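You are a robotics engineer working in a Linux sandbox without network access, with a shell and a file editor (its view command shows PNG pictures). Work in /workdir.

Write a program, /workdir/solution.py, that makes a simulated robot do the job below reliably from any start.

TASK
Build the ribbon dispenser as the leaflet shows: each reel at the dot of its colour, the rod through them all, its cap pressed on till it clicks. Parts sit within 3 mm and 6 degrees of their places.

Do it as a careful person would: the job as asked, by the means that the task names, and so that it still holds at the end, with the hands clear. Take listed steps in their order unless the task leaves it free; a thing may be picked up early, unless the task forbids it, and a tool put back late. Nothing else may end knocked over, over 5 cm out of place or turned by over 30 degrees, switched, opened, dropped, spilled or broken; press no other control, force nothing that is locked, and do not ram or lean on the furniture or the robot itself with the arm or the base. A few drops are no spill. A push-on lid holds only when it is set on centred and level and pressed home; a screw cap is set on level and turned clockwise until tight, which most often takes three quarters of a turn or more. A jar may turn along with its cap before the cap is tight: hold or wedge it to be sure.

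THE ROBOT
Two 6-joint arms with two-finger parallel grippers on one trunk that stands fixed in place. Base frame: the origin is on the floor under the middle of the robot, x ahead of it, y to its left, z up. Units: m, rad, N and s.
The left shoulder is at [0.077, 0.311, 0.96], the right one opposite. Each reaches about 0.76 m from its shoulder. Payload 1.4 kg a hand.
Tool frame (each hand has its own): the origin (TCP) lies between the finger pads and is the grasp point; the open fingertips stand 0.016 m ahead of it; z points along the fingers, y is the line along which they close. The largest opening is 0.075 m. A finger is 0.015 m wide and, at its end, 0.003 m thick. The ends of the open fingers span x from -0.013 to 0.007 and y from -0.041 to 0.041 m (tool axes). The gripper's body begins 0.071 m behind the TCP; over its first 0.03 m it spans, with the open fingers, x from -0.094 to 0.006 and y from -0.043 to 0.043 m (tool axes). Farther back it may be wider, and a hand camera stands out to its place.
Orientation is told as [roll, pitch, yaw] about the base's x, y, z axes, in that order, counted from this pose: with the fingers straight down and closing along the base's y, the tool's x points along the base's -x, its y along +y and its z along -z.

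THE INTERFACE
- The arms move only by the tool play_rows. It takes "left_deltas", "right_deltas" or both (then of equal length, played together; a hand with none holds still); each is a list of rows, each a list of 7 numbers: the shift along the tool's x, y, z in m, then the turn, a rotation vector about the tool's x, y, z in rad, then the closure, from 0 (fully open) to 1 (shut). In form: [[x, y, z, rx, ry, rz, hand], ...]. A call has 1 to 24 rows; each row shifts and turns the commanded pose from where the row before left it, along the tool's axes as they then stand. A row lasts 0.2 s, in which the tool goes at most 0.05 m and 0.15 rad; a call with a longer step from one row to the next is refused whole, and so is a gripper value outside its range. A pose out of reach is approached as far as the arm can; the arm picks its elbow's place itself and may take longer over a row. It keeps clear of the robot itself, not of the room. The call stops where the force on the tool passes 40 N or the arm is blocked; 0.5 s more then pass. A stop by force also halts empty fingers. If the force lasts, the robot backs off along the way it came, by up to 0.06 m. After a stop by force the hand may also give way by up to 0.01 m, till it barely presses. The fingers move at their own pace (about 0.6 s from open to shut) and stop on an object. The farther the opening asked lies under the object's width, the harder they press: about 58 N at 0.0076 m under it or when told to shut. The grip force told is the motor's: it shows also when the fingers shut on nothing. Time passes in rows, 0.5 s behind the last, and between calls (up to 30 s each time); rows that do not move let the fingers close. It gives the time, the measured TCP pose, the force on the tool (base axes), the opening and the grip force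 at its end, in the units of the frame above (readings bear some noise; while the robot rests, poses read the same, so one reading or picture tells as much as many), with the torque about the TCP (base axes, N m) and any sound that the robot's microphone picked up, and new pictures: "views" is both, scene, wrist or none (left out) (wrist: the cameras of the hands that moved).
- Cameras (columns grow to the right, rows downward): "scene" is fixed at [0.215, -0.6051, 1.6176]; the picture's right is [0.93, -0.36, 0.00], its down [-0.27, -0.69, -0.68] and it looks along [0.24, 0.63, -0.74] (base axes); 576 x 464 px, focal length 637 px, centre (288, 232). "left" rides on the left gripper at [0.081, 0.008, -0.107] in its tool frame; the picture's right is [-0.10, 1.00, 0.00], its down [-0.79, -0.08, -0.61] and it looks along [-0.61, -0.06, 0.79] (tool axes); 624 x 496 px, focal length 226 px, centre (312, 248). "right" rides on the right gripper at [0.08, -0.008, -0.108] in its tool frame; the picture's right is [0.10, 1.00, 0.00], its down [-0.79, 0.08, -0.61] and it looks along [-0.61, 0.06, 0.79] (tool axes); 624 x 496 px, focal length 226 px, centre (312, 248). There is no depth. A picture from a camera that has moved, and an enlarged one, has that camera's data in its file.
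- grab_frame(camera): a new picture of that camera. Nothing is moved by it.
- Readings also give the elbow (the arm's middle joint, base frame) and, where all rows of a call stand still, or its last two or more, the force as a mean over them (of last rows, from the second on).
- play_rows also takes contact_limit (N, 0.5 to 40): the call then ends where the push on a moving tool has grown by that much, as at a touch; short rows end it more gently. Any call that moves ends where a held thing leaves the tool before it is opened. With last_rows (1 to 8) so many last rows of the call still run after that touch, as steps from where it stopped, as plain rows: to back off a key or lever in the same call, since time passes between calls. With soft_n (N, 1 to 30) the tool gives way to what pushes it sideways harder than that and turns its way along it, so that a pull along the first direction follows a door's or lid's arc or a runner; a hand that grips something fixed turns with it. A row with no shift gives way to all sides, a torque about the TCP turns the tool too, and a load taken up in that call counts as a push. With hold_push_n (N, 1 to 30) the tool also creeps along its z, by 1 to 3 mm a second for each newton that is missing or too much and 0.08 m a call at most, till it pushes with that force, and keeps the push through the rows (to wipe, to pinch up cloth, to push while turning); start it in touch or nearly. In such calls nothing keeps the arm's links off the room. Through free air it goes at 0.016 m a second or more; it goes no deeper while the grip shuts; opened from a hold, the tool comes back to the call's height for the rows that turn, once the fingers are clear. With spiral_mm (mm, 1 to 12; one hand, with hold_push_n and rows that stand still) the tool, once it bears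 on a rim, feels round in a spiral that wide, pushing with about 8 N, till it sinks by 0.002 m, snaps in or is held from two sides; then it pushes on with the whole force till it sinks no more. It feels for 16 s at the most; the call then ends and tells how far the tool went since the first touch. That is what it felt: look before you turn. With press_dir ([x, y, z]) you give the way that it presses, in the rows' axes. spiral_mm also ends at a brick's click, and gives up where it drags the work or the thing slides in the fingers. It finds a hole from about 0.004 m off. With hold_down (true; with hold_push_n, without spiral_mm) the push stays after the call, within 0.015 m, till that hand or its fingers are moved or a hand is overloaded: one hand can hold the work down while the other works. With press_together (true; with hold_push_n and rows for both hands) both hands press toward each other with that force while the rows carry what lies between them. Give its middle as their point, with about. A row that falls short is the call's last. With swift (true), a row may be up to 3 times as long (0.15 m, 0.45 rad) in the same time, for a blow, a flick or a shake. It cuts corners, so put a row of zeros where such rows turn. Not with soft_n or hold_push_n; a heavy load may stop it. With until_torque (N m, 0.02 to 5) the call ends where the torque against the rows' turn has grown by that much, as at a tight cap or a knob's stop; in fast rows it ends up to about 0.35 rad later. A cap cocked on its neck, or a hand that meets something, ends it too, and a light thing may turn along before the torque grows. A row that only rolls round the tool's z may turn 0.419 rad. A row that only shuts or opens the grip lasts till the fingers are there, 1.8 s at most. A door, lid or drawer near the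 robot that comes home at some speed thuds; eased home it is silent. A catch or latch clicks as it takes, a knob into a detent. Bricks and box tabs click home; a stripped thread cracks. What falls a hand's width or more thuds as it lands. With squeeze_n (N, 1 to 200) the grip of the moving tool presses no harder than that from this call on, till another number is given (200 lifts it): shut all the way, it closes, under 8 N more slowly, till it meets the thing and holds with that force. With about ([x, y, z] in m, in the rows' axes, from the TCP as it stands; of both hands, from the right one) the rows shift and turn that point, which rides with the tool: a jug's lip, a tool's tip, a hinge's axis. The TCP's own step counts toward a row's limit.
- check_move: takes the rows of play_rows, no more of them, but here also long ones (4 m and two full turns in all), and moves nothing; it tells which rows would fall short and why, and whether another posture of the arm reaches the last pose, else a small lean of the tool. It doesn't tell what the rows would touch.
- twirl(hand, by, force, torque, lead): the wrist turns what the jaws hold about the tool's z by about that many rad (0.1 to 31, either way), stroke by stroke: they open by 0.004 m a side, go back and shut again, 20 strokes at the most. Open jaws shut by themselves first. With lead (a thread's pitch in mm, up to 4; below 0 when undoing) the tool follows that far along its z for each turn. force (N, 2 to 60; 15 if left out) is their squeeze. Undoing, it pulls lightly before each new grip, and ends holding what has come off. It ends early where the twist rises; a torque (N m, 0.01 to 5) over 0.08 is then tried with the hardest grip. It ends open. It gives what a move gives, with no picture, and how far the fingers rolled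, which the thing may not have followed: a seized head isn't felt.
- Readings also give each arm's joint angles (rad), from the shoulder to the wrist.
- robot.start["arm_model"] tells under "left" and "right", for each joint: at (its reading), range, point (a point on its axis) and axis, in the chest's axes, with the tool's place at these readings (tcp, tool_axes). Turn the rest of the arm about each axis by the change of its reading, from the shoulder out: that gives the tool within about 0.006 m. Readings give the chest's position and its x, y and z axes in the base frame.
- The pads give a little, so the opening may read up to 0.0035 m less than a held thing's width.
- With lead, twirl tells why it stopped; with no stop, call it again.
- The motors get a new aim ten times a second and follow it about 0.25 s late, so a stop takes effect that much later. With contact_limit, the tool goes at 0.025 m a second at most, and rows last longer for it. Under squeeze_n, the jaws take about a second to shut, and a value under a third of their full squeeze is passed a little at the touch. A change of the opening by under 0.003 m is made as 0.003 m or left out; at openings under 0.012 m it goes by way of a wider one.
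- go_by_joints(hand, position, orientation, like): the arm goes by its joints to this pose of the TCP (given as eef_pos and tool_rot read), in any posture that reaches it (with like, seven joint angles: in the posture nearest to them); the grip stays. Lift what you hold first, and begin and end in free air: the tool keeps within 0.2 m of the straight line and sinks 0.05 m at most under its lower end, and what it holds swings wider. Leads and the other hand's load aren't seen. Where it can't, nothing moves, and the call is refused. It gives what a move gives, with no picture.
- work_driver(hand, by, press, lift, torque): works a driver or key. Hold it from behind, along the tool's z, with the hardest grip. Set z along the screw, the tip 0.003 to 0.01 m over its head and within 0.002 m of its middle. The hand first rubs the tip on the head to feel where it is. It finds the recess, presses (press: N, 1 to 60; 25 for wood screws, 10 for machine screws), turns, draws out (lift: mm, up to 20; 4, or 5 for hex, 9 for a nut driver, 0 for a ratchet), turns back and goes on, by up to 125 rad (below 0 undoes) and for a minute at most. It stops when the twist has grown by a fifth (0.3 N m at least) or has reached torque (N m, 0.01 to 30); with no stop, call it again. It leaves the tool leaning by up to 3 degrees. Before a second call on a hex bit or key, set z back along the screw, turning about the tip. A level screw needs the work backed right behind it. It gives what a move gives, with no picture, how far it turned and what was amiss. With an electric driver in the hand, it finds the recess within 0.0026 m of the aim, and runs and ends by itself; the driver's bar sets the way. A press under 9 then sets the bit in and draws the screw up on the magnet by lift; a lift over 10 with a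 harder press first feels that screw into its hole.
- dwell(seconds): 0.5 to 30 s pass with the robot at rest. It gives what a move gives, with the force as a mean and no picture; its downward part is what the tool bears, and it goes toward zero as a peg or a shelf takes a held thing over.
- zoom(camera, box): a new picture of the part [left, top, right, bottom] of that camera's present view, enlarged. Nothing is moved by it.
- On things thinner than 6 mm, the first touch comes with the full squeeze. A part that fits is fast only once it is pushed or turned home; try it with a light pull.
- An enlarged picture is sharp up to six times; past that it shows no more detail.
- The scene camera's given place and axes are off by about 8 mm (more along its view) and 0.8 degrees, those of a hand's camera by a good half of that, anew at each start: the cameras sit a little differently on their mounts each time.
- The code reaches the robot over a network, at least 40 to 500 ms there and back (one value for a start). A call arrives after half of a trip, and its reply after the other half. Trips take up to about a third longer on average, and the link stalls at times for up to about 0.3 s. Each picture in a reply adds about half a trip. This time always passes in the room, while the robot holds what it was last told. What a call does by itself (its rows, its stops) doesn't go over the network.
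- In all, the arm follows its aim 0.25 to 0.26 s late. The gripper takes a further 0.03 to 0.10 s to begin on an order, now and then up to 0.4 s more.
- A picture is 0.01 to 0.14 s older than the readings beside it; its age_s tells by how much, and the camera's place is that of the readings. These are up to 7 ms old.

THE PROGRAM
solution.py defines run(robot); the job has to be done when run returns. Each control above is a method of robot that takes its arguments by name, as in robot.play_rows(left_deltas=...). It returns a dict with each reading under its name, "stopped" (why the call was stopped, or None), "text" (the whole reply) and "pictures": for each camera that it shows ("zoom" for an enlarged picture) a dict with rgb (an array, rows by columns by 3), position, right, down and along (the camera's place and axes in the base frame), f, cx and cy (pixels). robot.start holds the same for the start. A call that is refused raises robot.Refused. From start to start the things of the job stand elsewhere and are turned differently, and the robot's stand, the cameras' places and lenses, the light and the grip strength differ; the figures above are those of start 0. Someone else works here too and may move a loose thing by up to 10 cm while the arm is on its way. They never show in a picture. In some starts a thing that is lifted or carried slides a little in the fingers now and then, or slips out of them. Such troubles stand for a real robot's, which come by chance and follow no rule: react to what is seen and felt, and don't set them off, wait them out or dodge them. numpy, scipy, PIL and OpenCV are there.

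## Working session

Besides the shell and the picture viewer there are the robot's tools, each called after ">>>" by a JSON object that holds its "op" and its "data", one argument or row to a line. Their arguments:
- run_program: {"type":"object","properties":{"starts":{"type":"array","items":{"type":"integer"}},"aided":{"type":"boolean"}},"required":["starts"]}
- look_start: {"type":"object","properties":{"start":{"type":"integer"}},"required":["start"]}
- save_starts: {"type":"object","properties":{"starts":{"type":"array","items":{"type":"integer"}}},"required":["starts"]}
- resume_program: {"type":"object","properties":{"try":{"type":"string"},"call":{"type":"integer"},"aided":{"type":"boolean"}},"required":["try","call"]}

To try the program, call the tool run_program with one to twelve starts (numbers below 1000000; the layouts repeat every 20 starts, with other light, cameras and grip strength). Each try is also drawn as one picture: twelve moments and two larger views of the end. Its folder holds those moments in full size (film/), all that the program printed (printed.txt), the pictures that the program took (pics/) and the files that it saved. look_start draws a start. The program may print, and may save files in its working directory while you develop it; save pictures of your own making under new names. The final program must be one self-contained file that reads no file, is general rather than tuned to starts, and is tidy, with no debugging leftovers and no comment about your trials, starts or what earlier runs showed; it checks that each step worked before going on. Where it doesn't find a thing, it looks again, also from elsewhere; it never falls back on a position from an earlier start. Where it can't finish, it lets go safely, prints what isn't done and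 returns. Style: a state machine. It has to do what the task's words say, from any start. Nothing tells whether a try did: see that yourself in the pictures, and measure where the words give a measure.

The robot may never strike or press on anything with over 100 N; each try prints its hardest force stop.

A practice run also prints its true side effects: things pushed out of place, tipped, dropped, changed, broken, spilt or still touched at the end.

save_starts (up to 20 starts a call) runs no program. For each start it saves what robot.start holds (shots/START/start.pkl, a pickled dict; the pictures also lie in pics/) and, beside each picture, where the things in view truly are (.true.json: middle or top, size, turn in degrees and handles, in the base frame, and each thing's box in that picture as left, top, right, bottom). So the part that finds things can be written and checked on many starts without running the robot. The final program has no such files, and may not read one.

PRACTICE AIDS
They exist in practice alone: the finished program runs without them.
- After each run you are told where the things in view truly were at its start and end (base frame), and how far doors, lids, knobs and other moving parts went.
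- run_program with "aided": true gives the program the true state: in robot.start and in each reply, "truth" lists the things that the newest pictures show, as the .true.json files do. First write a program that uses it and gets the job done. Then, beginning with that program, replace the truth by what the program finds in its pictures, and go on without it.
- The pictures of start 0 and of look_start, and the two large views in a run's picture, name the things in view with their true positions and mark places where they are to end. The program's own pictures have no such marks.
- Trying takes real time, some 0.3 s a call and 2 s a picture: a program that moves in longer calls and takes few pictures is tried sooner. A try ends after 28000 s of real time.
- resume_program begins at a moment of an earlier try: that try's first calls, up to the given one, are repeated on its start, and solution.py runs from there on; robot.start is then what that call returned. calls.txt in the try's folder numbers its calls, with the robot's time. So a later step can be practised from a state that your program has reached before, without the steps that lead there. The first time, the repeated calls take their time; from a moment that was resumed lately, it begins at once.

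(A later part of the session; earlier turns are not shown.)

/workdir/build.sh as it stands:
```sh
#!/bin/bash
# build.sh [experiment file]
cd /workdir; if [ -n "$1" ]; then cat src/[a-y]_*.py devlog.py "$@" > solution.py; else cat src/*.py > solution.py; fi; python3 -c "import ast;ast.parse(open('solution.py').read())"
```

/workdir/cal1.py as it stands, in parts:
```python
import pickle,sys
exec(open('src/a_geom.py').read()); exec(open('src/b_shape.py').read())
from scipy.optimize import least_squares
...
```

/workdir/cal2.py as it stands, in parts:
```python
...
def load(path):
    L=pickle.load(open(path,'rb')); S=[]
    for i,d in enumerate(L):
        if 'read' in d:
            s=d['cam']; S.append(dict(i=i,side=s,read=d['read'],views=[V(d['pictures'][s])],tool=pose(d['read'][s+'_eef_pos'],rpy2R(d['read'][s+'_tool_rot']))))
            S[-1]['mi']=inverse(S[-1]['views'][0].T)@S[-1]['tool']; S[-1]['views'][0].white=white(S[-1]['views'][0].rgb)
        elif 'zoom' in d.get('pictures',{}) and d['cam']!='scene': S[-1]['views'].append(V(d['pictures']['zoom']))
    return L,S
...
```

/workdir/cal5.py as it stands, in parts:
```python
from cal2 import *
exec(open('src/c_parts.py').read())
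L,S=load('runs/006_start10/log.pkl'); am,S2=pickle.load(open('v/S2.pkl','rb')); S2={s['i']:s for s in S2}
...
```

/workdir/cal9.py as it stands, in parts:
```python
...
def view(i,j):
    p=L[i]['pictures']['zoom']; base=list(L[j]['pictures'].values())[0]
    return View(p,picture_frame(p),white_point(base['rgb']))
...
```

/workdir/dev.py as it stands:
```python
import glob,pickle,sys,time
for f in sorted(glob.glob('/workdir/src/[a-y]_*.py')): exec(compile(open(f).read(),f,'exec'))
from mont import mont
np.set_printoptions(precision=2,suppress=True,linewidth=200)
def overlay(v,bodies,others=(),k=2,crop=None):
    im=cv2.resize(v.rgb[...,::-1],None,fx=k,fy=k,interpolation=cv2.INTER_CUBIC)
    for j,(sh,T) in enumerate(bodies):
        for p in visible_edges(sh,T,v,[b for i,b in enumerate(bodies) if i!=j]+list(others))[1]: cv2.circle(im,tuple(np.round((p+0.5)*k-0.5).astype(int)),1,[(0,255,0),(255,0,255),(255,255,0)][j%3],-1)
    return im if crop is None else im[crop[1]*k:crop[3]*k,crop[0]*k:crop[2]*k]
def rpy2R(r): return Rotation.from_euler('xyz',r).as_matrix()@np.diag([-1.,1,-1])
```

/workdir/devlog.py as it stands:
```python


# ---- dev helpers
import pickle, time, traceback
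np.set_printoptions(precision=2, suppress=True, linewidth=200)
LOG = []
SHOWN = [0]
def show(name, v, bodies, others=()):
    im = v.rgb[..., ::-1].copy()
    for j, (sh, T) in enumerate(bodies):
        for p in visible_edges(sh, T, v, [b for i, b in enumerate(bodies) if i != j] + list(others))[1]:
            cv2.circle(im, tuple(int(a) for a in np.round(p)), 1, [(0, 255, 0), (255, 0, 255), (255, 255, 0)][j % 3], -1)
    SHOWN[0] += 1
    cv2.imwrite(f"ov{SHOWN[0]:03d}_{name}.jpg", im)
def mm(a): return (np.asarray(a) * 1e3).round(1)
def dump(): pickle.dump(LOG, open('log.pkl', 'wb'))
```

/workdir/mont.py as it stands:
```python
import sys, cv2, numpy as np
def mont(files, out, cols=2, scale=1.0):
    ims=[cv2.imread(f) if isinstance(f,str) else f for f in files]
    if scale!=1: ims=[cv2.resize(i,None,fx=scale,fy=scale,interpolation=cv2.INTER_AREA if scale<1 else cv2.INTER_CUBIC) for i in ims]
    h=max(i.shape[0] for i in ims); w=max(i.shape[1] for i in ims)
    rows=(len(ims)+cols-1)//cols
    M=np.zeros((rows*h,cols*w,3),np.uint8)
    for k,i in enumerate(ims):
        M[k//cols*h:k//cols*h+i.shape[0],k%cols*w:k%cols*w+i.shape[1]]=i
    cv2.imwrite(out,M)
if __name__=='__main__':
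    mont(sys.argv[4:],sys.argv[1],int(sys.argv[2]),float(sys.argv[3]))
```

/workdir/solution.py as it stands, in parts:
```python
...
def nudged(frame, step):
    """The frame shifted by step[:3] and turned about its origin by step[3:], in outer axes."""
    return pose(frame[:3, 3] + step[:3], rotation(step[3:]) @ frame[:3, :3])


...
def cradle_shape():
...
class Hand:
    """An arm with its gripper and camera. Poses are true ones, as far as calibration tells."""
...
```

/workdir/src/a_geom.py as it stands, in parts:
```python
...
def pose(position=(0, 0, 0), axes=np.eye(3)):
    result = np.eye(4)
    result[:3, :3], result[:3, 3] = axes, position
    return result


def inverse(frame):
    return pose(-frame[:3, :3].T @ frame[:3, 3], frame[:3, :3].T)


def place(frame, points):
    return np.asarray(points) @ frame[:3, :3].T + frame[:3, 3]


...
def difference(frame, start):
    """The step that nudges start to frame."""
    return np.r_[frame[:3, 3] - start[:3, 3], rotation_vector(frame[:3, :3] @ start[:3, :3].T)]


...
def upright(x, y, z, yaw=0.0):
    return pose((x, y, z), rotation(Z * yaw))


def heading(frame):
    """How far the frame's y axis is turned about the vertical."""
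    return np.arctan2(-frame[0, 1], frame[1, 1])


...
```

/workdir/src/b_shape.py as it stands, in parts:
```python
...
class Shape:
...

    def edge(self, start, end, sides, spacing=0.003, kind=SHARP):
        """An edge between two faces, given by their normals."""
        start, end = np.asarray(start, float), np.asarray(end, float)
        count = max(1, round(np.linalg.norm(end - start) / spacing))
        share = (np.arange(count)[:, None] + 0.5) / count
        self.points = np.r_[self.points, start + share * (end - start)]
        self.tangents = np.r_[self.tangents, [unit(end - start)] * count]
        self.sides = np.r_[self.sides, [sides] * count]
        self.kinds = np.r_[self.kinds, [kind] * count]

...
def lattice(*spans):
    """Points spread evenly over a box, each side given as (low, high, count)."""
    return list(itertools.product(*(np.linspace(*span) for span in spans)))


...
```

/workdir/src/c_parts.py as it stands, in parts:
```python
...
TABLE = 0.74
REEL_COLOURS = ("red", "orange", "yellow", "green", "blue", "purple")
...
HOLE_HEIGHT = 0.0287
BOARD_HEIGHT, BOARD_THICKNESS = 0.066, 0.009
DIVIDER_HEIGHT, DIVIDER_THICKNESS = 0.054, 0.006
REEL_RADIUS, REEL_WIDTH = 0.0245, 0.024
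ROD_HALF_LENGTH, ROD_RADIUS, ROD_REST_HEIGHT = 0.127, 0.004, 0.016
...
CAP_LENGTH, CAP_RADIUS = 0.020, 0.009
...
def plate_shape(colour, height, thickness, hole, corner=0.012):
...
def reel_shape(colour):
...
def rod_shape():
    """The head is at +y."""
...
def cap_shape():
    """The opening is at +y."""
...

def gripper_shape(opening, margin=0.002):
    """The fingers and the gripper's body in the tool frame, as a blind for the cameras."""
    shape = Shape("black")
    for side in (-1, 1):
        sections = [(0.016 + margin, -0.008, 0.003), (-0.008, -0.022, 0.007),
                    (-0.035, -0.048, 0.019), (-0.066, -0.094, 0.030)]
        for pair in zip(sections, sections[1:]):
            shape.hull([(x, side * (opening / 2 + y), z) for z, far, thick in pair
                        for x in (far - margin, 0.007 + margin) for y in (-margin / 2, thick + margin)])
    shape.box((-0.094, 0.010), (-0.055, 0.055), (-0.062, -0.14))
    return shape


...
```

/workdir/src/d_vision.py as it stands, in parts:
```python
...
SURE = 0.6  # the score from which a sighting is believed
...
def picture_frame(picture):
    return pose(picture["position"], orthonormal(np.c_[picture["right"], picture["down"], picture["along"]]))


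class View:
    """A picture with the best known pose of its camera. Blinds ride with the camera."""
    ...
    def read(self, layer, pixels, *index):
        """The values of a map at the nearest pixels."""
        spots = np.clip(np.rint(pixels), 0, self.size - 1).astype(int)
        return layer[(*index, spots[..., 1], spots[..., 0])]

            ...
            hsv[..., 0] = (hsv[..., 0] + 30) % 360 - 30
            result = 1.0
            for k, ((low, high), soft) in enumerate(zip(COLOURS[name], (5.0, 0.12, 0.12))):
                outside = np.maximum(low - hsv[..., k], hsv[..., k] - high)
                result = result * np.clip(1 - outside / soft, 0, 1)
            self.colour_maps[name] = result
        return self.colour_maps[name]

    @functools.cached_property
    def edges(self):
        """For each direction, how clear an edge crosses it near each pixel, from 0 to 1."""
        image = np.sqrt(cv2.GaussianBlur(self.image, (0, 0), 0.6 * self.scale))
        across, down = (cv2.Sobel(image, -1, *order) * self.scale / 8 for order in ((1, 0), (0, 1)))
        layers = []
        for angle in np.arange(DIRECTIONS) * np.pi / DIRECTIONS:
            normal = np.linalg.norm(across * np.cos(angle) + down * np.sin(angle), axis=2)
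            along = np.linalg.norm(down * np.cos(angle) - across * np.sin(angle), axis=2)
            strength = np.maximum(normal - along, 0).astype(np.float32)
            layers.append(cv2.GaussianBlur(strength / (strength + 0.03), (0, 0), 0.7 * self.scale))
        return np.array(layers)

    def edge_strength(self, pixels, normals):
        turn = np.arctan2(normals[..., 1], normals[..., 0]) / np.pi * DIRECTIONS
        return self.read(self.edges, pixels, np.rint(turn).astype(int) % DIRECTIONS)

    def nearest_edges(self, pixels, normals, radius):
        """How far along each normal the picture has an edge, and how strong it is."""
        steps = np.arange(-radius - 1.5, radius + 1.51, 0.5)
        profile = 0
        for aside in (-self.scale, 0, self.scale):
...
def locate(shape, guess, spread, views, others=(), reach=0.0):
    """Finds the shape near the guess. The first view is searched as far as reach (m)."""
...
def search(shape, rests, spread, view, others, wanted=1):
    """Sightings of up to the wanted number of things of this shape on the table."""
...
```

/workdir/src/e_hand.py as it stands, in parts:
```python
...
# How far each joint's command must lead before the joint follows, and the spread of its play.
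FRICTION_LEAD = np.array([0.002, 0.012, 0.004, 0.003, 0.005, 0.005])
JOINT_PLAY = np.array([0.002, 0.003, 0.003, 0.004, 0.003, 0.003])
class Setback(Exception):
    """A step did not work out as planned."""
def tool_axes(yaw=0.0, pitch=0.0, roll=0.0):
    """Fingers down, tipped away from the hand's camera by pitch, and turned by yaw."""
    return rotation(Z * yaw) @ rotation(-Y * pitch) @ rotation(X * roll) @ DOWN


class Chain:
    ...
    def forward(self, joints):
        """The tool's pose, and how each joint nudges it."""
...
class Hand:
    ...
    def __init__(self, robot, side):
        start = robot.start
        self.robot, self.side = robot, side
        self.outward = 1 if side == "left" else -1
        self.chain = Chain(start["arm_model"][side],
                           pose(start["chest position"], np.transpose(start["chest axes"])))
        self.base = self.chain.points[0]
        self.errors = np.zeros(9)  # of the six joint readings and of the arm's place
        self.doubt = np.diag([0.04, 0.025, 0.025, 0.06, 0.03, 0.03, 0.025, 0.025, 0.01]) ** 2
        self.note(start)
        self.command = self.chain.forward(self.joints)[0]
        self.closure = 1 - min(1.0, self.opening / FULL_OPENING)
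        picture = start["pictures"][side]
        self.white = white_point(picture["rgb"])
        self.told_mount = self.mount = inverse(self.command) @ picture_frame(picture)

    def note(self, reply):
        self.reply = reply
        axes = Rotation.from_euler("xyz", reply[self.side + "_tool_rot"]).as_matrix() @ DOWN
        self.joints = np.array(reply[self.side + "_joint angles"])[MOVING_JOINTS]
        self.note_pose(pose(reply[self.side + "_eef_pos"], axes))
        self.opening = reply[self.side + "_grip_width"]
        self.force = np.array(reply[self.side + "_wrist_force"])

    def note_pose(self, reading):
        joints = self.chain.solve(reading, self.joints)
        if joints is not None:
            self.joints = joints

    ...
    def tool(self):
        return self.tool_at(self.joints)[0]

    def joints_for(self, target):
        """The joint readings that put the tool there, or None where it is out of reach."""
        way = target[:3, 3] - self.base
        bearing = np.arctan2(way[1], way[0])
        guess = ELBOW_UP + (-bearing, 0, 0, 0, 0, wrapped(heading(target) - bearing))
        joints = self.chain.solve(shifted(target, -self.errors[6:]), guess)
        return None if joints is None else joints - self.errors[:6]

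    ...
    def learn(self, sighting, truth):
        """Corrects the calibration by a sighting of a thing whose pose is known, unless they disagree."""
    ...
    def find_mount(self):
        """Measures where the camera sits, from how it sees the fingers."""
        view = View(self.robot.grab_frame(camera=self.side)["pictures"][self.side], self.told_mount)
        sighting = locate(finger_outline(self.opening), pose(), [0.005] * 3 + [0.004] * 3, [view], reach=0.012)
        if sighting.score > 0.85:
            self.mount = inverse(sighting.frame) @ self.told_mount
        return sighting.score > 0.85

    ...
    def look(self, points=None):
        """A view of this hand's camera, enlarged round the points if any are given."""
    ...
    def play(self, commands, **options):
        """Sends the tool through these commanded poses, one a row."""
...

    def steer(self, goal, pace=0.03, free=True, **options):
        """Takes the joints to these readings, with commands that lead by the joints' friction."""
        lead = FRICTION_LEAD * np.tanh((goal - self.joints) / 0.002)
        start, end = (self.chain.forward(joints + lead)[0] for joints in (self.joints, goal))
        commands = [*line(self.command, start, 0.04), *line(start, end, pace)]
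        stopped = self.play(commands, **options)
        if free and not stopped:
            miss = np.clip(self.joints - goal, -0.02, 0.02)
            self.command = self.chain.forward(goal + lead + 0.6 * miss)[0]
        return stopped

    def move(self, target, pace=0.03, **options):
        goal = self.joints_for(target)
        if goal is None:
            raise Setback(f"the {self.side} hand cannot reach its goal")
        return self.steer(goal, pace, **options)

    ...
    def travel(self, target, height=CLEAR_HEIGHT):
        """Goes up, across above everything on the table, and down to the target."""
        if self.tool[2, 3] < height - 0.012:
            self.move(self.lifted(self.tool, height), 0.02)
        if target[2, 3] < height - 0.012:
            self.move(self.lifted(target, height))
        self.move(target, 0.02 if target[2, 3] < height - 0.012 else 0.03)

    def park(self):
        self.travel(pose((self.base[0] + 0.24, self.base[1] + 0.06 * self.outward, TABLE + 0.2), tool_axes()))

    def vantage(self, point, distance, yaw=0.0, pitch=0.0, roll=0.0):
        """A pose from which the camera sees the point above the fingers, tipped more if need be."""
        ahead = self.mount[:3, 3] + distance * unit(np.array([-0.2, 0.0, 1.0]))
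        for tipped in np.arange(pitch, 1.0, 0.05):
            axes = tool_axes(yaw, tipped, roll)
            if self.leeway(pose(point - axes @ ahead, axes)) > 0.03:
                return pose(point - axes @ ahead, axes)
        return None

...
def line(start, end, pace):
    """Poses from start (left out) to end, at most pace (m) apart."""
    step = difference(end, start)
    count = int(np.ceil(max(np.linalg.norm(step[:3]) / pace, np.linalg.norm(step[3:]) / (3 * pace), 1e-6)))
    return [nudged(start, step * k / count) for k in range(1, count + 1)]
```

```bash
cd /workdir && python3 -c "
import pickle,numpy as np
np.set_printoptions(precision=1,suppress=True,linewidth=200)
L=pickle.load(open('runs/007_start10/log.pkl','rb')); r=L[2]
for x in r: print(x[1:3]*1e3,'read',x[3:9]*1e3,'F',x[15:18]*1e3, ('true',x[9:15]*1e3) if x[18] else '')
"
```

```text
[0. 0.] read [-0.5 -0.2  0.5  0.5  3.1 -4.2] F [-1.1 -0.2  0.4] ('true', array([-0.8,  1.2,  0.5,  8.9, 19.7, -3.1]))
[ 0. -2.] read [-0.3 -0.6 -1.1  0.4  3.1 -6.3] F [ 0.3 -0.9  1.8] 
[ 0. -4.] read [-0.2 -0.5 -2.9 -0.5  3.1 -4.4] F [ 0.2 -0.6  0.8] ('true', array([-0.5,  0.9, -2.4,  8.9, 32.6,  0.7]))
[ 0. -6.] read [ 0.  -0.6 -4.1 -0.6  2.1 -4.5] F [ 0.3 -0.6  4. ] 
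[ 0. -8.] read [-0.1 -0.6 -4.4 -0.5  2.1 -4.5] F [-0.3  0.6  4.1] ('true', array([-0.5,  1. , -3.7,  6.4, 27.7, -1.7]))
[  0. -10.] read [-0.1 -0.6 -4.5 -0.5  2.1 -4.5] F [-0.7  1.   5.7] 
[  0. -12.] read [-0.2 -0.7 -4.6 -0.5  3.1 -4.4] F [-1.   1.3  6.9] ('true', array([-0.4,  0.9, -3.8,  6.2, 27.3, -1.2]))
[  0. -14.] read [-0.4 -0.7 -4.9 -0.5  3.1 -4.4] F [-2.3  1.6  8.3] 
[  0. -16.] read [-0.4 -0.7 -4.9 -0.5  3.1 -4.4] F [-0.5  0.8  8. ] ('true', array([-0.4,  0.9, -3.6,  6. , 30.7, -0.8]))
[  0. -18.] read [-0.2 -0.5 -5.2 -2.8  3.4 -8.8] F [-1.7  1.9  9.1] 
[  0. -20.] read [-0.4 -0.7 -5.4 -2.8  3.3 -8.8] F [-2.   2.1 10.6] ('true', array([-0.4,  1. , -3.8,  4.3, 28.4, -5.7]))
[  0. -22.] read [ -0.2  -0.6  -5.5  -3.    5.5 -10.6] F [-1.7  2.4 10.9] 
[  0. -24.] read [ -0.2  -0.6  -5.7  -3.    6.5 -10.6] F [-2.4  1.5 11.6] ('true', array([-0.4,  0.9, -3.6,  2.3, 36.1, -6.5]))
[  0. -26.] read [ -0.2  -0.6  -5.8  -5.    6.6 -10.9] F [-3.3  3.  14.7] 
[  0. -28.] read [ -0.3  -0.7  -6.   -5.    6.6 -10.9] F [-2.5  3.9 14.7] ('true', array([-0.4,  1. , -3.7,  1.4, 34.5, -7.5]))
[  0. -30.] read [ -0.5  -0.8  -6.3  -4.9   6.6 -10.9] F [-3.   3.  15.9] 
[  0. -30.] read [ -0.5  -0.8  -6.3  -5.    8.6 -11.8] F [-3.2  3.7 17.1] ('true', array([-0.4,  0.8, -3.7,  1.9, 36.1, -7. ]))
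[  2. -30.] read [ -0.3  -0.7  -6.3  -7.1   8.7 -12.1] F [-0.9  1.5 15.4] 
[  4. -30.] read [ -0.1  -0.6  -6.3 -10.1  14.  -12.3] F [-0.4  0.6 16.6] 
[  6. -30.] read [ -0.1  -0.2  -6.4 -17.3  15.4 -13.4] F [ 0.8 -0.7 16.9] 
[  8. -30.] read [ -0.   -0.   -6.4 -22.3  15.6 -13.2] F [ 0.  -0.1 16.3] ('true', array([ -0.4,   0.9,  -3.6, -18.3,  43.8, -10.1]))
[ 10. -30.] read [ -0.1   0.   -6.4 -29.4  13.8 -14.4] F [-0.2  0.5 15.9] 
[ 12. -30.] read [ -0.1  -0.2  -6.3 -35.3  14.  -13.4] F [ 0.2 -0.3 16. ] 
[ 14. -30.] read [ -0.1  -0.   -6.4 -43.4  19.4 -14.3] F [-0.5 -1.5 16.1] 
[ 16. -30.] read [ -0.1   0.4  -6.2 -50.4  14.6 -13.8] F [-1.1 -1.9 15.7] ('true', array([ -0.6,   1.1,  -3.6, -49.2,  40.7, -12.3]))
[ 18. -30.] read [ -0.2   0.5  -6.2 -59.4  16.9 -13.1] F [-0.6 -2.1 14. ] 
[ 20. -30.] read [ -0.3   0.5  -6.4 -63.4  15.  -14. ] F [-0.7 -1.5 17. ] 
[ 18. -30.] read [ -0.3   0.5  -6.3 -63.4  15.  -14. ] F [-1.  -0.4 15.1] 
[ 16. -30.] read [ -0.4   0.4  -6.4 -63.4  15.  -14. ] F [-1.9  0.8 15.4] ('true', array([ -0.6,   1.1,  -3.5, -62.1,  43.2, -12.1]))
[ 14. -30.] read [ -0.5   0.2  -6.5 -61.3  15.9 -13.5] F [-2.7  3.3 15.6] 
[ 12. -30.] read [ -1.2  -0.6  -6.4 -57.4  20.  -16.5] F [-2.6  2.3 15.9] 
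[ 10. -30.] read [ -1.3  -0.7  -6.4 -54.3  23.9 -15.7] F [-2.5  2.7 14.5] 
[  8. -30.] read [ -1.5  -1.3  -6.5 -50.3  26.9 -17.8] F [-2.2  4.1 15.1] ('true', array([ -0.6,   1. ,  -3.5, -49.3,  55.3, -11.4]))
[  6. -30.] read [ -1.5  -1.5  -6.4 -47.3  28.7 -17.2] F [-1.7  4.  15. ] 
[  4. -30.] read [ -1.9  -1.6  -6.5 -40.2  28.5 -18.1] F [-2.1  4.7 15.4] 
[  2. -30.] read [ -1.8  -1.7  -6.5 -33.3  31.3 -18.8] F [-2.2  4.6 15.9] 
[  0. -30.] read [ -1.7  -1.8  -6.4 -27.2  29.  -18. ] F [-2.6  4.1 15.6] ('true', array([ -0.2,   1. ,  -4.2, -23.7,  51.8, -11. ]))
[ -2. -30.] read [ -1.8  -1.9  -6.4 -21.2  30.8 -19. ] F [-1.5  4.2 15.7] 
[ -4. -30.] read [ -1.7  -1.9  -6.4 -12.2  30.5 -19.6] F [-2.   4.5 16.2] 
[ -6. -30.] read [ -1.7  -2.   -6.4  -3.1  30.  -18.2] F [-2.6  6.4 15.6] 
[ -8. -30.] read [ -1.4  -2.2  -6.2  -0.1  32.  -18.6] F [-2.7  5.  16. ] ('true', array([ -0.5,   0.7,  -3.9,   4.6,  56.8, -11.5]))
[-10. -30.] read [ -1.4  -2.4  -6.2   6.9  29.6 -19.6] F [-2.5  5.7 16.1] 
[-12. -30.] read [ -1.6  -2.6  -6.2  16.   29.2 -19.2] F [-1.8  5.5 15.6] 
[-14. -30.] read [ -1.6  -2.7  -6.1  23.   32.9 -21. ] F [-1.4  5.6 17.6] 
[-16. -30.] read [ -1.5  -2.8  -6.1  30.   36.7 -20.7] F [-1.7  5.6 16.5] ('true', array([ -0.4,   0.8,  -3.9,  35.4,  60.2, -15. ]))
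[-18. -30.] read [ -1.7  -2.8  -6.1  35.   33.4 -22.1] F [-1.6  5.8 16.4] 
[-20. -30.] read [ -1.7  -3.   -6.   44.   31.9 -22.8] F [-0.6  6.2 16.7] 
[-18. -30.] read [ -1.6  -2.9  -6.   44.   31.9 -22.8] F [-1.3  4.4 16.5] 
[-16. -30.] read [ -1.6  -2.9  -5.9  44.   31.9 -22.8] F [ 0.6  2.  16.5] ('true', array([ -0.4,   0.6,  -4.1,  52.6,  53.1, -15.9]))
[-14. -30.] read [ -1.6  -2.8  -6.   41.9  30.  -23.1] F [ 1.   2.7 16.4] 
[-12. -30.] read [ -1.6  -2.6  -6.   38.9  27.1 -21.7] F [ 0.6  1.1 16.8] 
[-10. -30.] read [ -1.6  -2.5  -6.1  32.9  23.3 -20.8] F [ 0.1  0.9 17.8] 
[ -8. -30.] read [ -1.3  -2.3  -6.1  25.8  20.6 -20.1] F [ 0.3  0.7 16.3] ('true', array([ -0.5,   0.7,  -4. ,  35.4,  40.7, -15.6]))
[ -6. -30.] read [ -1.1  -2.1  -6.   22.8  18.8 -19.6] F [ 0.3  0.6 17.1] 
[ -4. -30.] read [ -0.4  -1.6  -5.9  17.7  16.  -18.6] F [ 0.2 -0.3 15.6] 
[ -2. -30.] read [ -0.4  -1.3  -6.1   8.6  16.4 -18. ] F [ 0.   0.4 16.2] 
[  0. -30.] read [ -0.4  -1.1  -5.9   5.7  15.5 -16.6] F [-0.1  0.2 15.5] ('true', array([ -0.5,   0.7,  -3.8,  12.1,  41.4, -14.5]))
[  0. -30.] read [ -0.4  -1.1  -5.9   5.7  15.5 -16.6] F [ 0.   1.  16.6] ('true', array([ -0.4,   0.8,  -4. ,  12.1,  39.7, -14.2]))
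[  0. -27.] read [ -0.4  -1.2  -5.8   3.7  15.6 -16.9] F [ 0.4  0.  15.8] 
[  0. -24.] read [ -0.2  -1.1  -5.5   3.7  15.6 -16.9] F [ 0.6  0.3 12.5] ('true', array([ -0.5,   0.8,  -3.9,  10.3,  41.3, -14.7]))
[  0. -21.] read [ -0.   -0.9  -5.5   3.6  17.7 -16.8] F [ 0.6 -1.1 12.2] 
[  0. -18.] read [ -0.   -0.8  -5.2  -0.3  14.7 -15.6] F [ 0.7 -1.8  9.9] ('true', array([ -0.5,   0.8,  -3.9,   6.5,  39.6, -14.3]))
[  0. -15.] read [ -0.2  -1.1  -5.   -0.4  14.8 -17.6] F [ 1.1 -0.6  8.7] 
[  0. -12.] read [ -0.6  -1.4  -4.8  -0.3  14.7 -17.6] F [ 1.  -1.7  8.2] ('true', array([ -0.6,   0.7,  -3.9,   6.5,  38.2, -13.9]))
[ 0. -9.] read [ -0.4  -1.2  -4.6  -0.3  14.8 -17.6] F [ 1.  -1.   4.9] 
[ 0. -6.] read [ -0.1  -1.2  -4.3  -1.4  13.8 -17.8] F [ 2.5 -0.4  4.3] ('true', array([ -0.6,   0.8,  -3.8,   6. ,  39. , -14. ]))
[ 0. -3.] read [ -0.3  -1.3  -4.   -1.4  12.8 -17.9] F [ 1.7 -2.4  2.5] 
[0. 0.] read [ -0.2  -1.3  -3.9  -1.4  12.8 -17.9] F [ 0.8 -1.5  1.8] ('true', array([ -0.6,   0.8,  -3.7,   4.7,  40.2, -14.1]))
```

```bash
cd /workdir
ls runs/007_start10/pics | tail -50 | head -12; cat runs/007_start10/pics/$(ls runs/007_start10/pics | grep json | tail -1); tail -5 runs/007_start10/calls.txt
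cat > t10.py <<'E'
from dev import *
import json
class R: start=pickle.load(open('shots/10/start.pkl','rb'))
h=Hand(R,'left'); h.errors=np.array([-15.5,-3.8,2.1,81.1,-27.2,29.1,26.9,26.3,-7.5])/1e3; h.mount=nudged(h.told_mount,np.array([-6.1,6.1,5,-2.5,2.9,2])/1e3)
fs=sorted(glob.glob('runs/007_start10/pics/*left.json')); ims=[]; cr=cradle_shape()
def load(f):
    p=json.load(open(f)); p['rgb']=cv2.imread(f[:-4]+'png')[...,::-1].copy(); return p
print(load(fs[-1]).keys())
E
python3 t10.py
```

```text
216_left.json
216_left.png
219_left.json
219_left.png
222_left.json
222_left.png
225_left.json
225_left.png
228_left.json
228_left.png
232_left.json
232_left.png
{"position": [0.2042, 0.0045, 0.8534], "right": [0.1551, 0.9878, -0.0148], "down": [0.6363, -0.0885, 0.7664], "along": [0.7557, -0.1283, -0.6422], "f": 226.3, "cx": 312.0, "cy": 248.0, "age_s": 0.04}274 330.4 s play_rows
275 331.5 s play_rows
276 331.7 s grab_frame
277 334.2 s play_rows
278 337.6 s play_rows
dict_keys(['position', 'right', 'down', 'along', 'f', 'cx', 'cy', 'age_s', 'rgb'])
```

```bash
cd /workdir && cat >> t10.py <<'E'
C=upright(.42,.03,.74,np.radians(8.07))
for f in (fs[7],fs[8],fs[-1],fs[-8]):
    p=load(f); h.note_pose(picture_frame(p)@inverse(h.told_mount)); v=View(p,h.tool@h.mount,None,[(gripper_shape(0.075 if f in fs[:9] else 0),inverse(h.mount))])
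    s=locate(cr,C,[.005]*3+[.03]*3,[v],reach=0.01); print(f,s.score,s.count,difference(s.frame,C)*1e3,np.sqrt(np.diag(np.linalg.inv(s.weight)))*1e3)
    ims.append(overlay(v,[(cr,s.frame)],k=2,crop=(80,100,560,400)))
mont(ims,'v/a.png',2)
E
python3 t10.py
```

```text
dict_keys(['position', 'right', 'down', 'along', 'f', 'cx', 'cy', 'age_s', 'rgb'])
runs/007_start10/pics/039_left.json 0.875 728 [-4.91 -0.94 -2.72 -0.29 10.05  0.66] [0.21 0.22 0.38 3.55 8.07 1.28]
runs/007_start10/pics/041_left.json 0.7724137931034483 870 [-3.36 -1.45  1.24 -1.79  0.33 -2.4 ] [0.1  0.09 0.2  2.86 4.42 0.94]
runs/007_start10/pics/312_left.json 0.8548387096774194 248 [ -2.48  -2.93   2.69  -7.01 -28.21  -4.28] [0.19 0.1  0.23 1.44 5.89 2.15]
runs/007_start10/pics/289_left.json 0.9036144578313253 249 [ -3.33  -4.01   0.35  -8.58 -21.83  -5.44] [0.19 0.1  0.2  1.42 4.77 2.09]
```

View /workdir/v/a.png

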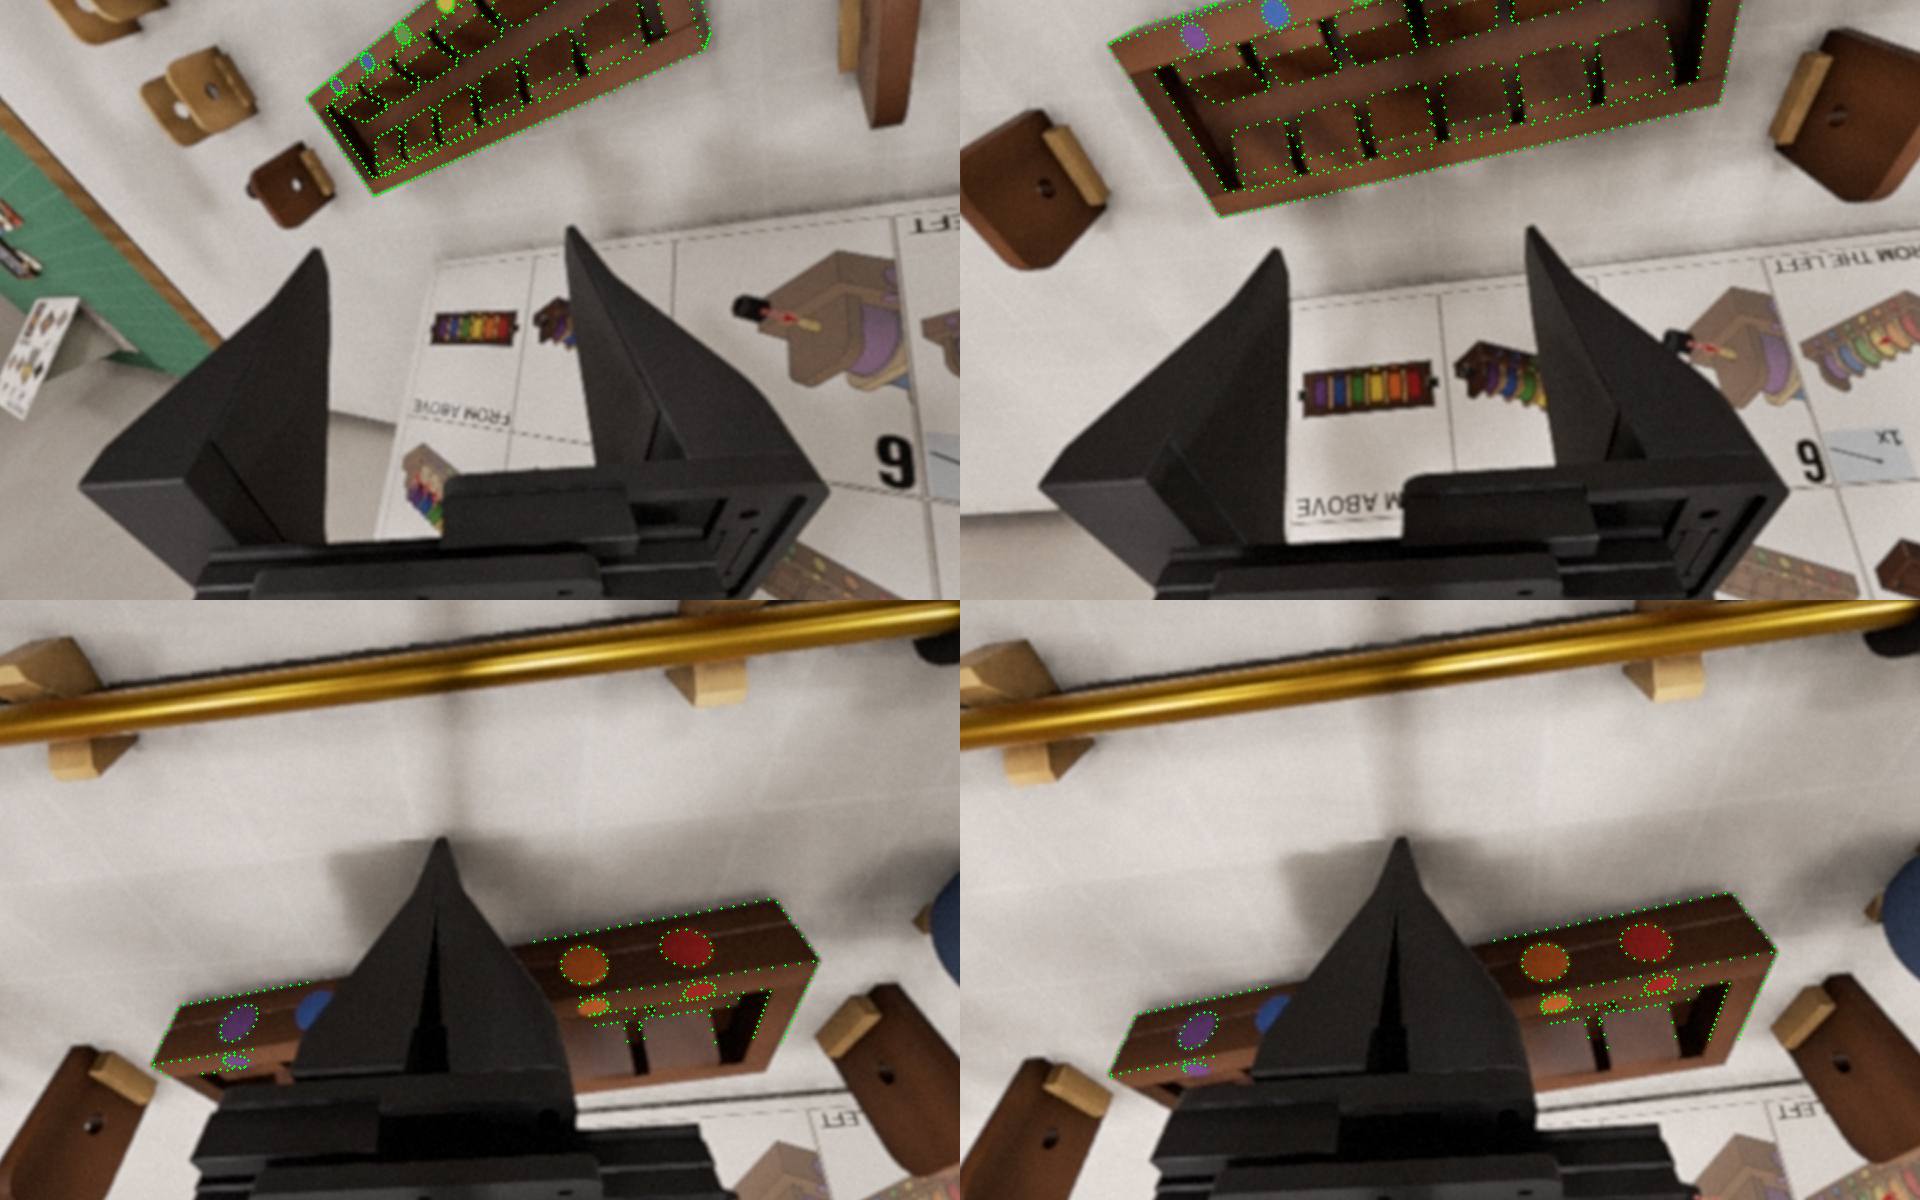

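```bash
cd /workdir && cat > t11.py <<'E'
from dev import *
class R: start=pickle.load(open('shots/0/start.pkl','rb'))
h=Hand(R,'left')
for z in(.772,.80,.86):
  for pitch in(0,.05,.1,.2):
    print(z,pitch,[(d,None if (q:=h.joints_for(pose((.06+d,.3,z),tool_axes(0,pitch)))) is None else (round(float(q[2]),2),round(float(q[3]),2))) for d in(.44,.46,.48,.5,.52,.54)])
E
python3 t11.py; grep -h "short\|reach" runs/006_start10/printed.txt | head
```

```text
0.772 0 [(0.44, (1.12, 0.99)), (0.46, (0.92, 1.09)), (0.48, (0.62, 1.24)), (0.5, None), (0.52, None), (0.54, None)]
0.772 0.05 [(0.44, (1.22, 0.9)), (0.46, (1.04, 0.98)), (0.48, (0.82, 1.1)), (0.5, (0.39, 1.31)), (0.52, None), (0.54, None)]
0.772 0.1 [(0.44, (1.32, 0.8)), (0.46, (1.15, 0.88)), (0.48, (0.96, 0.98)), (0.5, (0.7, 1.11)), (0.52, None), (0.54, None)]
0.772 0.2 [(0.44, (1.49, 0.63)), (0.46, (1.35, 0.69)), (0.48, (1.19, 0.77)), (0.5, (1.01, 0.86)), (0.52, (0.76, 0.98)), (0.54, None)]
0.8 0 [(0.44, (1.08, 1.07)), (0.46, (0.87, 1.17)), (0.48, (0.54, 1.33)), (0.5, None), (0.52, None), (0.54, None)]
0.8 0.05 [(0.44, (1.19, 0.97)), (0.46, (1.0, 1.06)), (0.48, (0.76, 1.18)), (0.5, None), (0.52, None), (0.54, None)]
0.8 0.1 [(0.44, (1.28, 0.88)), (0.46, (1.12, 0.96)), (0.48, (0.92, 1.06)), (0.5, (0.62, 1.2)), (0.52, None), (0.54, None)]
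0.8 0.2 [(0.44, (1.46, 0.71)), (0.46, (1.31, 0.77)), (0.48, (1.16, 0.84)), (0.5, (0.96, 0.94)), (0.52, (0.7, 1.06)), (0.54, None)]
0.86 0 [(0.44, (0.94, 1.26)), (0.46, (0.68, 1.39)), (0.48, None), (0.5, None), (0.52, None), (0.54, None)]
0.86 0.05 [(0.44, (1.06, 1.17)), (0.46, (0.84, 1.26)), (0.48, (0.49, 1.43)), (0.5, None), (0.52, None), (0.54, None)]
0.86 0.1 [(0.44, (1.16, 1.07)), (0.46, (0.98, 1.16)), (0.48, (0.73, 1.27)), (0.5, None), (0.52, None), (0.54, None)]
0.86 0.2 [(0.44, (1.34, 0.9)), (0.46, (1.19, 0.96)), (0.48, (1.02, 1.04)), (0.5, (0.79, 1.14)), (0.52, (0.3, 1.38)), (0.54, None)]
every row is in reach
left hand would fall short: row 1 (row 1: joint 4 at its end (1 is at the shoulder); short by 0.046 m and 0.0 rad; no clear posture reaches the last pose from here; it does with the tool turned by [-0.262, 0.0, 0.0] rad about the base axes)
```

```bash
cd /workdir && python3 - <<'E'
s=open('src/b_shape.py').read()
s+='''

def gap(points, bodies):
    """The least distance from the points to the boxes round the bodies."""
    result = 1.0
    for shape, frame in bodies:
        low, high = shape.bounds
        local = place(inverse(frame), points)
        result = min(result, np.linalg.norm(local - np.clip(local, low, high), axis=1).min())
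    return result
'''
s=s.replace('''    def edge(self''','''    @functools.cached_property
    def bounds(self):
        corners = np.vstack(self.corners)
        return corners.min(0), corners.max(0)

    def edge(self''',1)
open('src/b_shape.py','w').write(s)
s=open('src/c_parts.py').read()
s=s.replace('''def gripper_shape(''','''@functools.cache
def gripper_points(opening):
    """Points on the fingers, the gripper's body and the camera, in the tool frame."""
    depths = np.linspace(0.016, -0.066, 18)
    far, thick = (np.interp(-depths, (-0.016, -0.004, 0.011, 0.04, 0.066), values) for values in (
        (-0.005, -0.016, -0.026, -0.047, -0.085), (0.003, 0.005, 0.007, 0.019, 0.030)))
    fingers = [(x, side * (opening / 2 + y), z) for z, back, width in zip(depths, far, thick)
               for x in np.linspace(back, 0.006, 4) for y in (0, width) for side in (-1, 1)]
    return np.array(fingers + lattice((-0.094, 0.008, 6), (-0.05, 0.05, 6), (-0.071, -0.11, 2))
                    + lattice((-0.08, -0.008, 3), (-0.036, 0.036, 3), (-0.14, -0.22, 3))
                    + lattice((0.06, 0.115, 4), (-0.032, 0.032, 4), (-0.088, -0.145, 3)))


def gripper_shape(''')
open('src/c_parts.py','w').write(s)

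s=open('src/e_hand.py').read()
a=s.index('    def steer('); b=s.index('    def move(')
s=s[:a]+'''    def steer(self, goal, pace=0.03, free=True, **options):
        """Takes the joints to these readings, with commands that lead by the joints' friction.

        After a move in free air, what it missed by corrects the leads and the believed command."""
        way = np.tanh((goal - self.joints) / 0.003)
        far = np.abs(goal - self.joints) > 0.015
        lead = self.friction * way
        start, end = (self.chain.forward(joints + lead)[0] for joints in (self.joints, goal))
        stopped = self.play([*line(self.command, start, 0.04), *line(start, end, pace)], **options)
        if free and not stopped:
            miss = np.clip(self.joints - goal, -0.02, 0.02)
            self.friction = np.clip(self.friction - 0.2 * miss * way * far, 0.0, 0.03)
            self.command = self.chain.forward(goal + lead + np.where(far, 0.3, 0.6) * miss)[0]
        return stopped

'''+s[b:]
s=s.replace("FRICTION_LEAD = np.array([0.002, 0.012, 0.004, 0.003, 0.005, 0.005])","FRICTION_LEAD = np.array([0.003, 0.015, 0.007, 0.006, 0.005, 0.005])")
s=s.replace("        self.note(start)\n","        self.friction = FRICTION_LEAD\n        self.note(start)\n")
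open('src/e_hand.py','w').write(s)
E
cat > src/f_bench.py <<'E'


# ---------------------------------------------------------------- the bench

STANDING = (0.008, 0.008, 0.003, 0.008, 0.008, 0.15)  # the spread of a thing's pose on the table


class Thing:
    """A loose part. Its frame is None while it is not known where it is."""

    def __init__(self, name, shape, height, turn=np.pi, step=np.pi / 12):
        self.name, self.shape = name, shape
        self.rests = [upright(0, 0, TABLE + height, yaw) for yaw in np.arange(0, turn - 1e-6, step)]
        self.frame = None
        self.seat = None  # its pose in the cradle, once it is there


class Bench:
    """What is known of the things on the table, and the ways to find out more."""

    def __init__(self, robot):
        self.left, self.right = self.hands = Hand(robot, "left"), Hand(robot, "right")
        board = plate_shape("brown", BOARD_HEIGHT, BOARD_THICKNESS, 0.0052)
        divider = plate_shape("tan", DIVIDER_HEIGHT, DIVIDER_THICKNESS, 0.0067)
        self.cradle = Thing("cradle", cradle_shape(), 0.0, 2 * np.pi, np.pi / 18)
        self.boards = [Thing("end board", board, HOLE_HEIGHT) for _ in range(2)]
        self.dividers = [Thing("divider", divider, HOLE_HEIGHT) for _ in range(5)]
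        self.reels = [Thing(colour + " reel", reel_shape(colour), REEL_RADIUS) for colour in REEL_COLOURS]
        self.rod = Thing("rod", rod_shape(), ROD_REST_HEIGHT, 2 * np.pi, np.pi / 45)
        self.cap = Thing("cap", cap_shape(), CAP_RADIUS)
        self.parts = [*self.reels, *self.boards, *self.dividers, self.rod, self.cap]

    def bodies(self, *without):
        """The shapes and poses of the things whose places are known."""
        return [(thing.shape, thing.frame if thing.seat is None else self.cradle.frame @ thing.seat)
                for thing in (self.cradle, *self.parts) if thing.frame is not None and thing not in without]

    def discover_cradle(self, hand):
        """Searches the table for the cradle, from one place after another."""
        for x, y in ((0.48, 0.03), (0.38, 0.0), (0.6, 0.0), (0.48, 0.15), (0.48, -0.12)):
            vantage = hand.vantage(np.array([x, y, TABLE]), 0.38, -0.3 * hand.outward)
            if vantage is not None:
                hand.travel(vantage)
                spread = [0.02] * 3 + [0.06, 0.06, 0.2]
                for sighting in search(self.cradle.shape, self.cradle.rests, spread, hand.look(), []):
                    return sighting
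        raise Setback("the cradle is not to be seen")

    def calibrate(self, hand):
        """Learns the errors of the arm's readings from views of the cradle."""
        cradle, sighting = self.cradle, self.discover_cradle(hand)
        if cradle.frame is None:
            cradle.frame = upright(*sighting.frame[:2, 3], TABLE, heading(sighting.frame))
        hand.learn(sighting, cradle.frame)
        views = ((0.30, -0.3, 0.0, 0.0), (0.24, 0.4, 0.1, 0.0), (0.26, -1.2, 0.3, 0.0), (0.23, 0.0, 0.6, 0.0),
                 (0.30, -0.3, 0.1, -0.5), (0.22, 0.0, 0.1, 0.0))
        for distance, yaw, pitch, roll in views:
            vantage = hand.vantage(cradle.frame[:3, 3] + 0.02 * Z, distance, yaw * hand.outward, pitch,
                                   roll * hand.outward)
            if vantage is None:
                continue
            hand.travel(vantage)
            sighting = locate(cradle.shape, cradle.frame, [0.01] * 3 + [0.04] * 3, [hand.look()], reach=0.02)
            ok = sighting.score > SURE and hand.learn(sighting, cradle.frame)
            note(hand.side, ok, round(sighting.score, 2), mm(difference(sighting.frame, cradle.frame)))
        note(mm(hand.errors))

    def pick_out(self, view):
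        """Looks for all the things whose places are not known in this view."""
        missing = [thing for thing in self.parts if thing.frame is None]
        for shape in dict.fromkeys(thing.shape for thing in missing):
            alike = [thing for thing in missing if thing.shape is shape]
            if shape is self.cap.shape and self.rod.frame is None:
                continue  # the rod's head looks like the cap
            for thing, sighting in zip(alike, search(shape, alike[0].rests, STANDING, view, self.bodies(),
                                                     len(alike))):
                thing.frame = sighting.frame
                note("found", thing.name, round(sighting.score, 2), sighting.count, mm(thing.frame[:3, 3]), round(np.degrees(heading(thing.frame))))
        show("survey", view, self.bodies())

    def survey(self):
        """Looks over the table until the places of all the parts are known."""
        middle = self.cradle.frame[0, 3]
        spots = [(-0.14, 0.03), (-0.13, 0.26), (-0.13, -0.24), (0.0, -0.24), (0.0, 0.24),
                 (-0.2, -0.12), (-0.2, 0.14), (0.03, 0.12), (0.03, -0.12), (-0.06, 0.4), (-0.06, -0.38)]
        for ahead, y in spots:
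            if all(thing.frame is not None for thing in self.parts):
                return
            hand, other = self.hands if y > 0 else self.hands[::-1]
            vantage = hand.vantage(np.array([middle + ahead, y, TABLE]), 0.28)
            if vantage is not None:
                other.give_way(vantage)
                hand.travel(vantage)
                self.pick_out(hand.look())
        missing = [thing.name for thing in self.parts if thing.frame is None]
        if missing:
            raise Setback("not to be seen: " + ", ".join(missing))
E
python3 - <<'E'
s=open('/workdir/src/e_hand.py').read()
s=s.replace('''    def vantage(''','''    def give_way(self, target):
        """Parks, unless there is room for the other hand at its target."""
        if self.outward * (self.tool[1, 3] - target[1, 3]) < 0.25:
            self.park()

    def vantage(''')
open('/workdir/src/e_hand.py','w').write(s)
E
echo "def note(*a): print(*a)" >> devlog.py
cat > e5.py <<'E'
def run(robot):
    B=Bench(robot); L,R=B.hands
    for h in B.hands: h.park(); print(h.find_mount(), mm(difference(h.mount,h.told_mount)))
    B.calibrate(R); R.park(); B.calibrate(L)
    t=time.process_time(); B.survey(); print('cpu',time.process_time()-t, mm(L.friction),mm(R.friction))
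    pickle.dump(dict(things=[t.frame for t in (B.cradle,*B.parts)],hands=[(h.errors,h.mount) for h in B.hands]),open('state.pkl','wb'))
E
./build.sh e5.py
```

```text
(no output)
```

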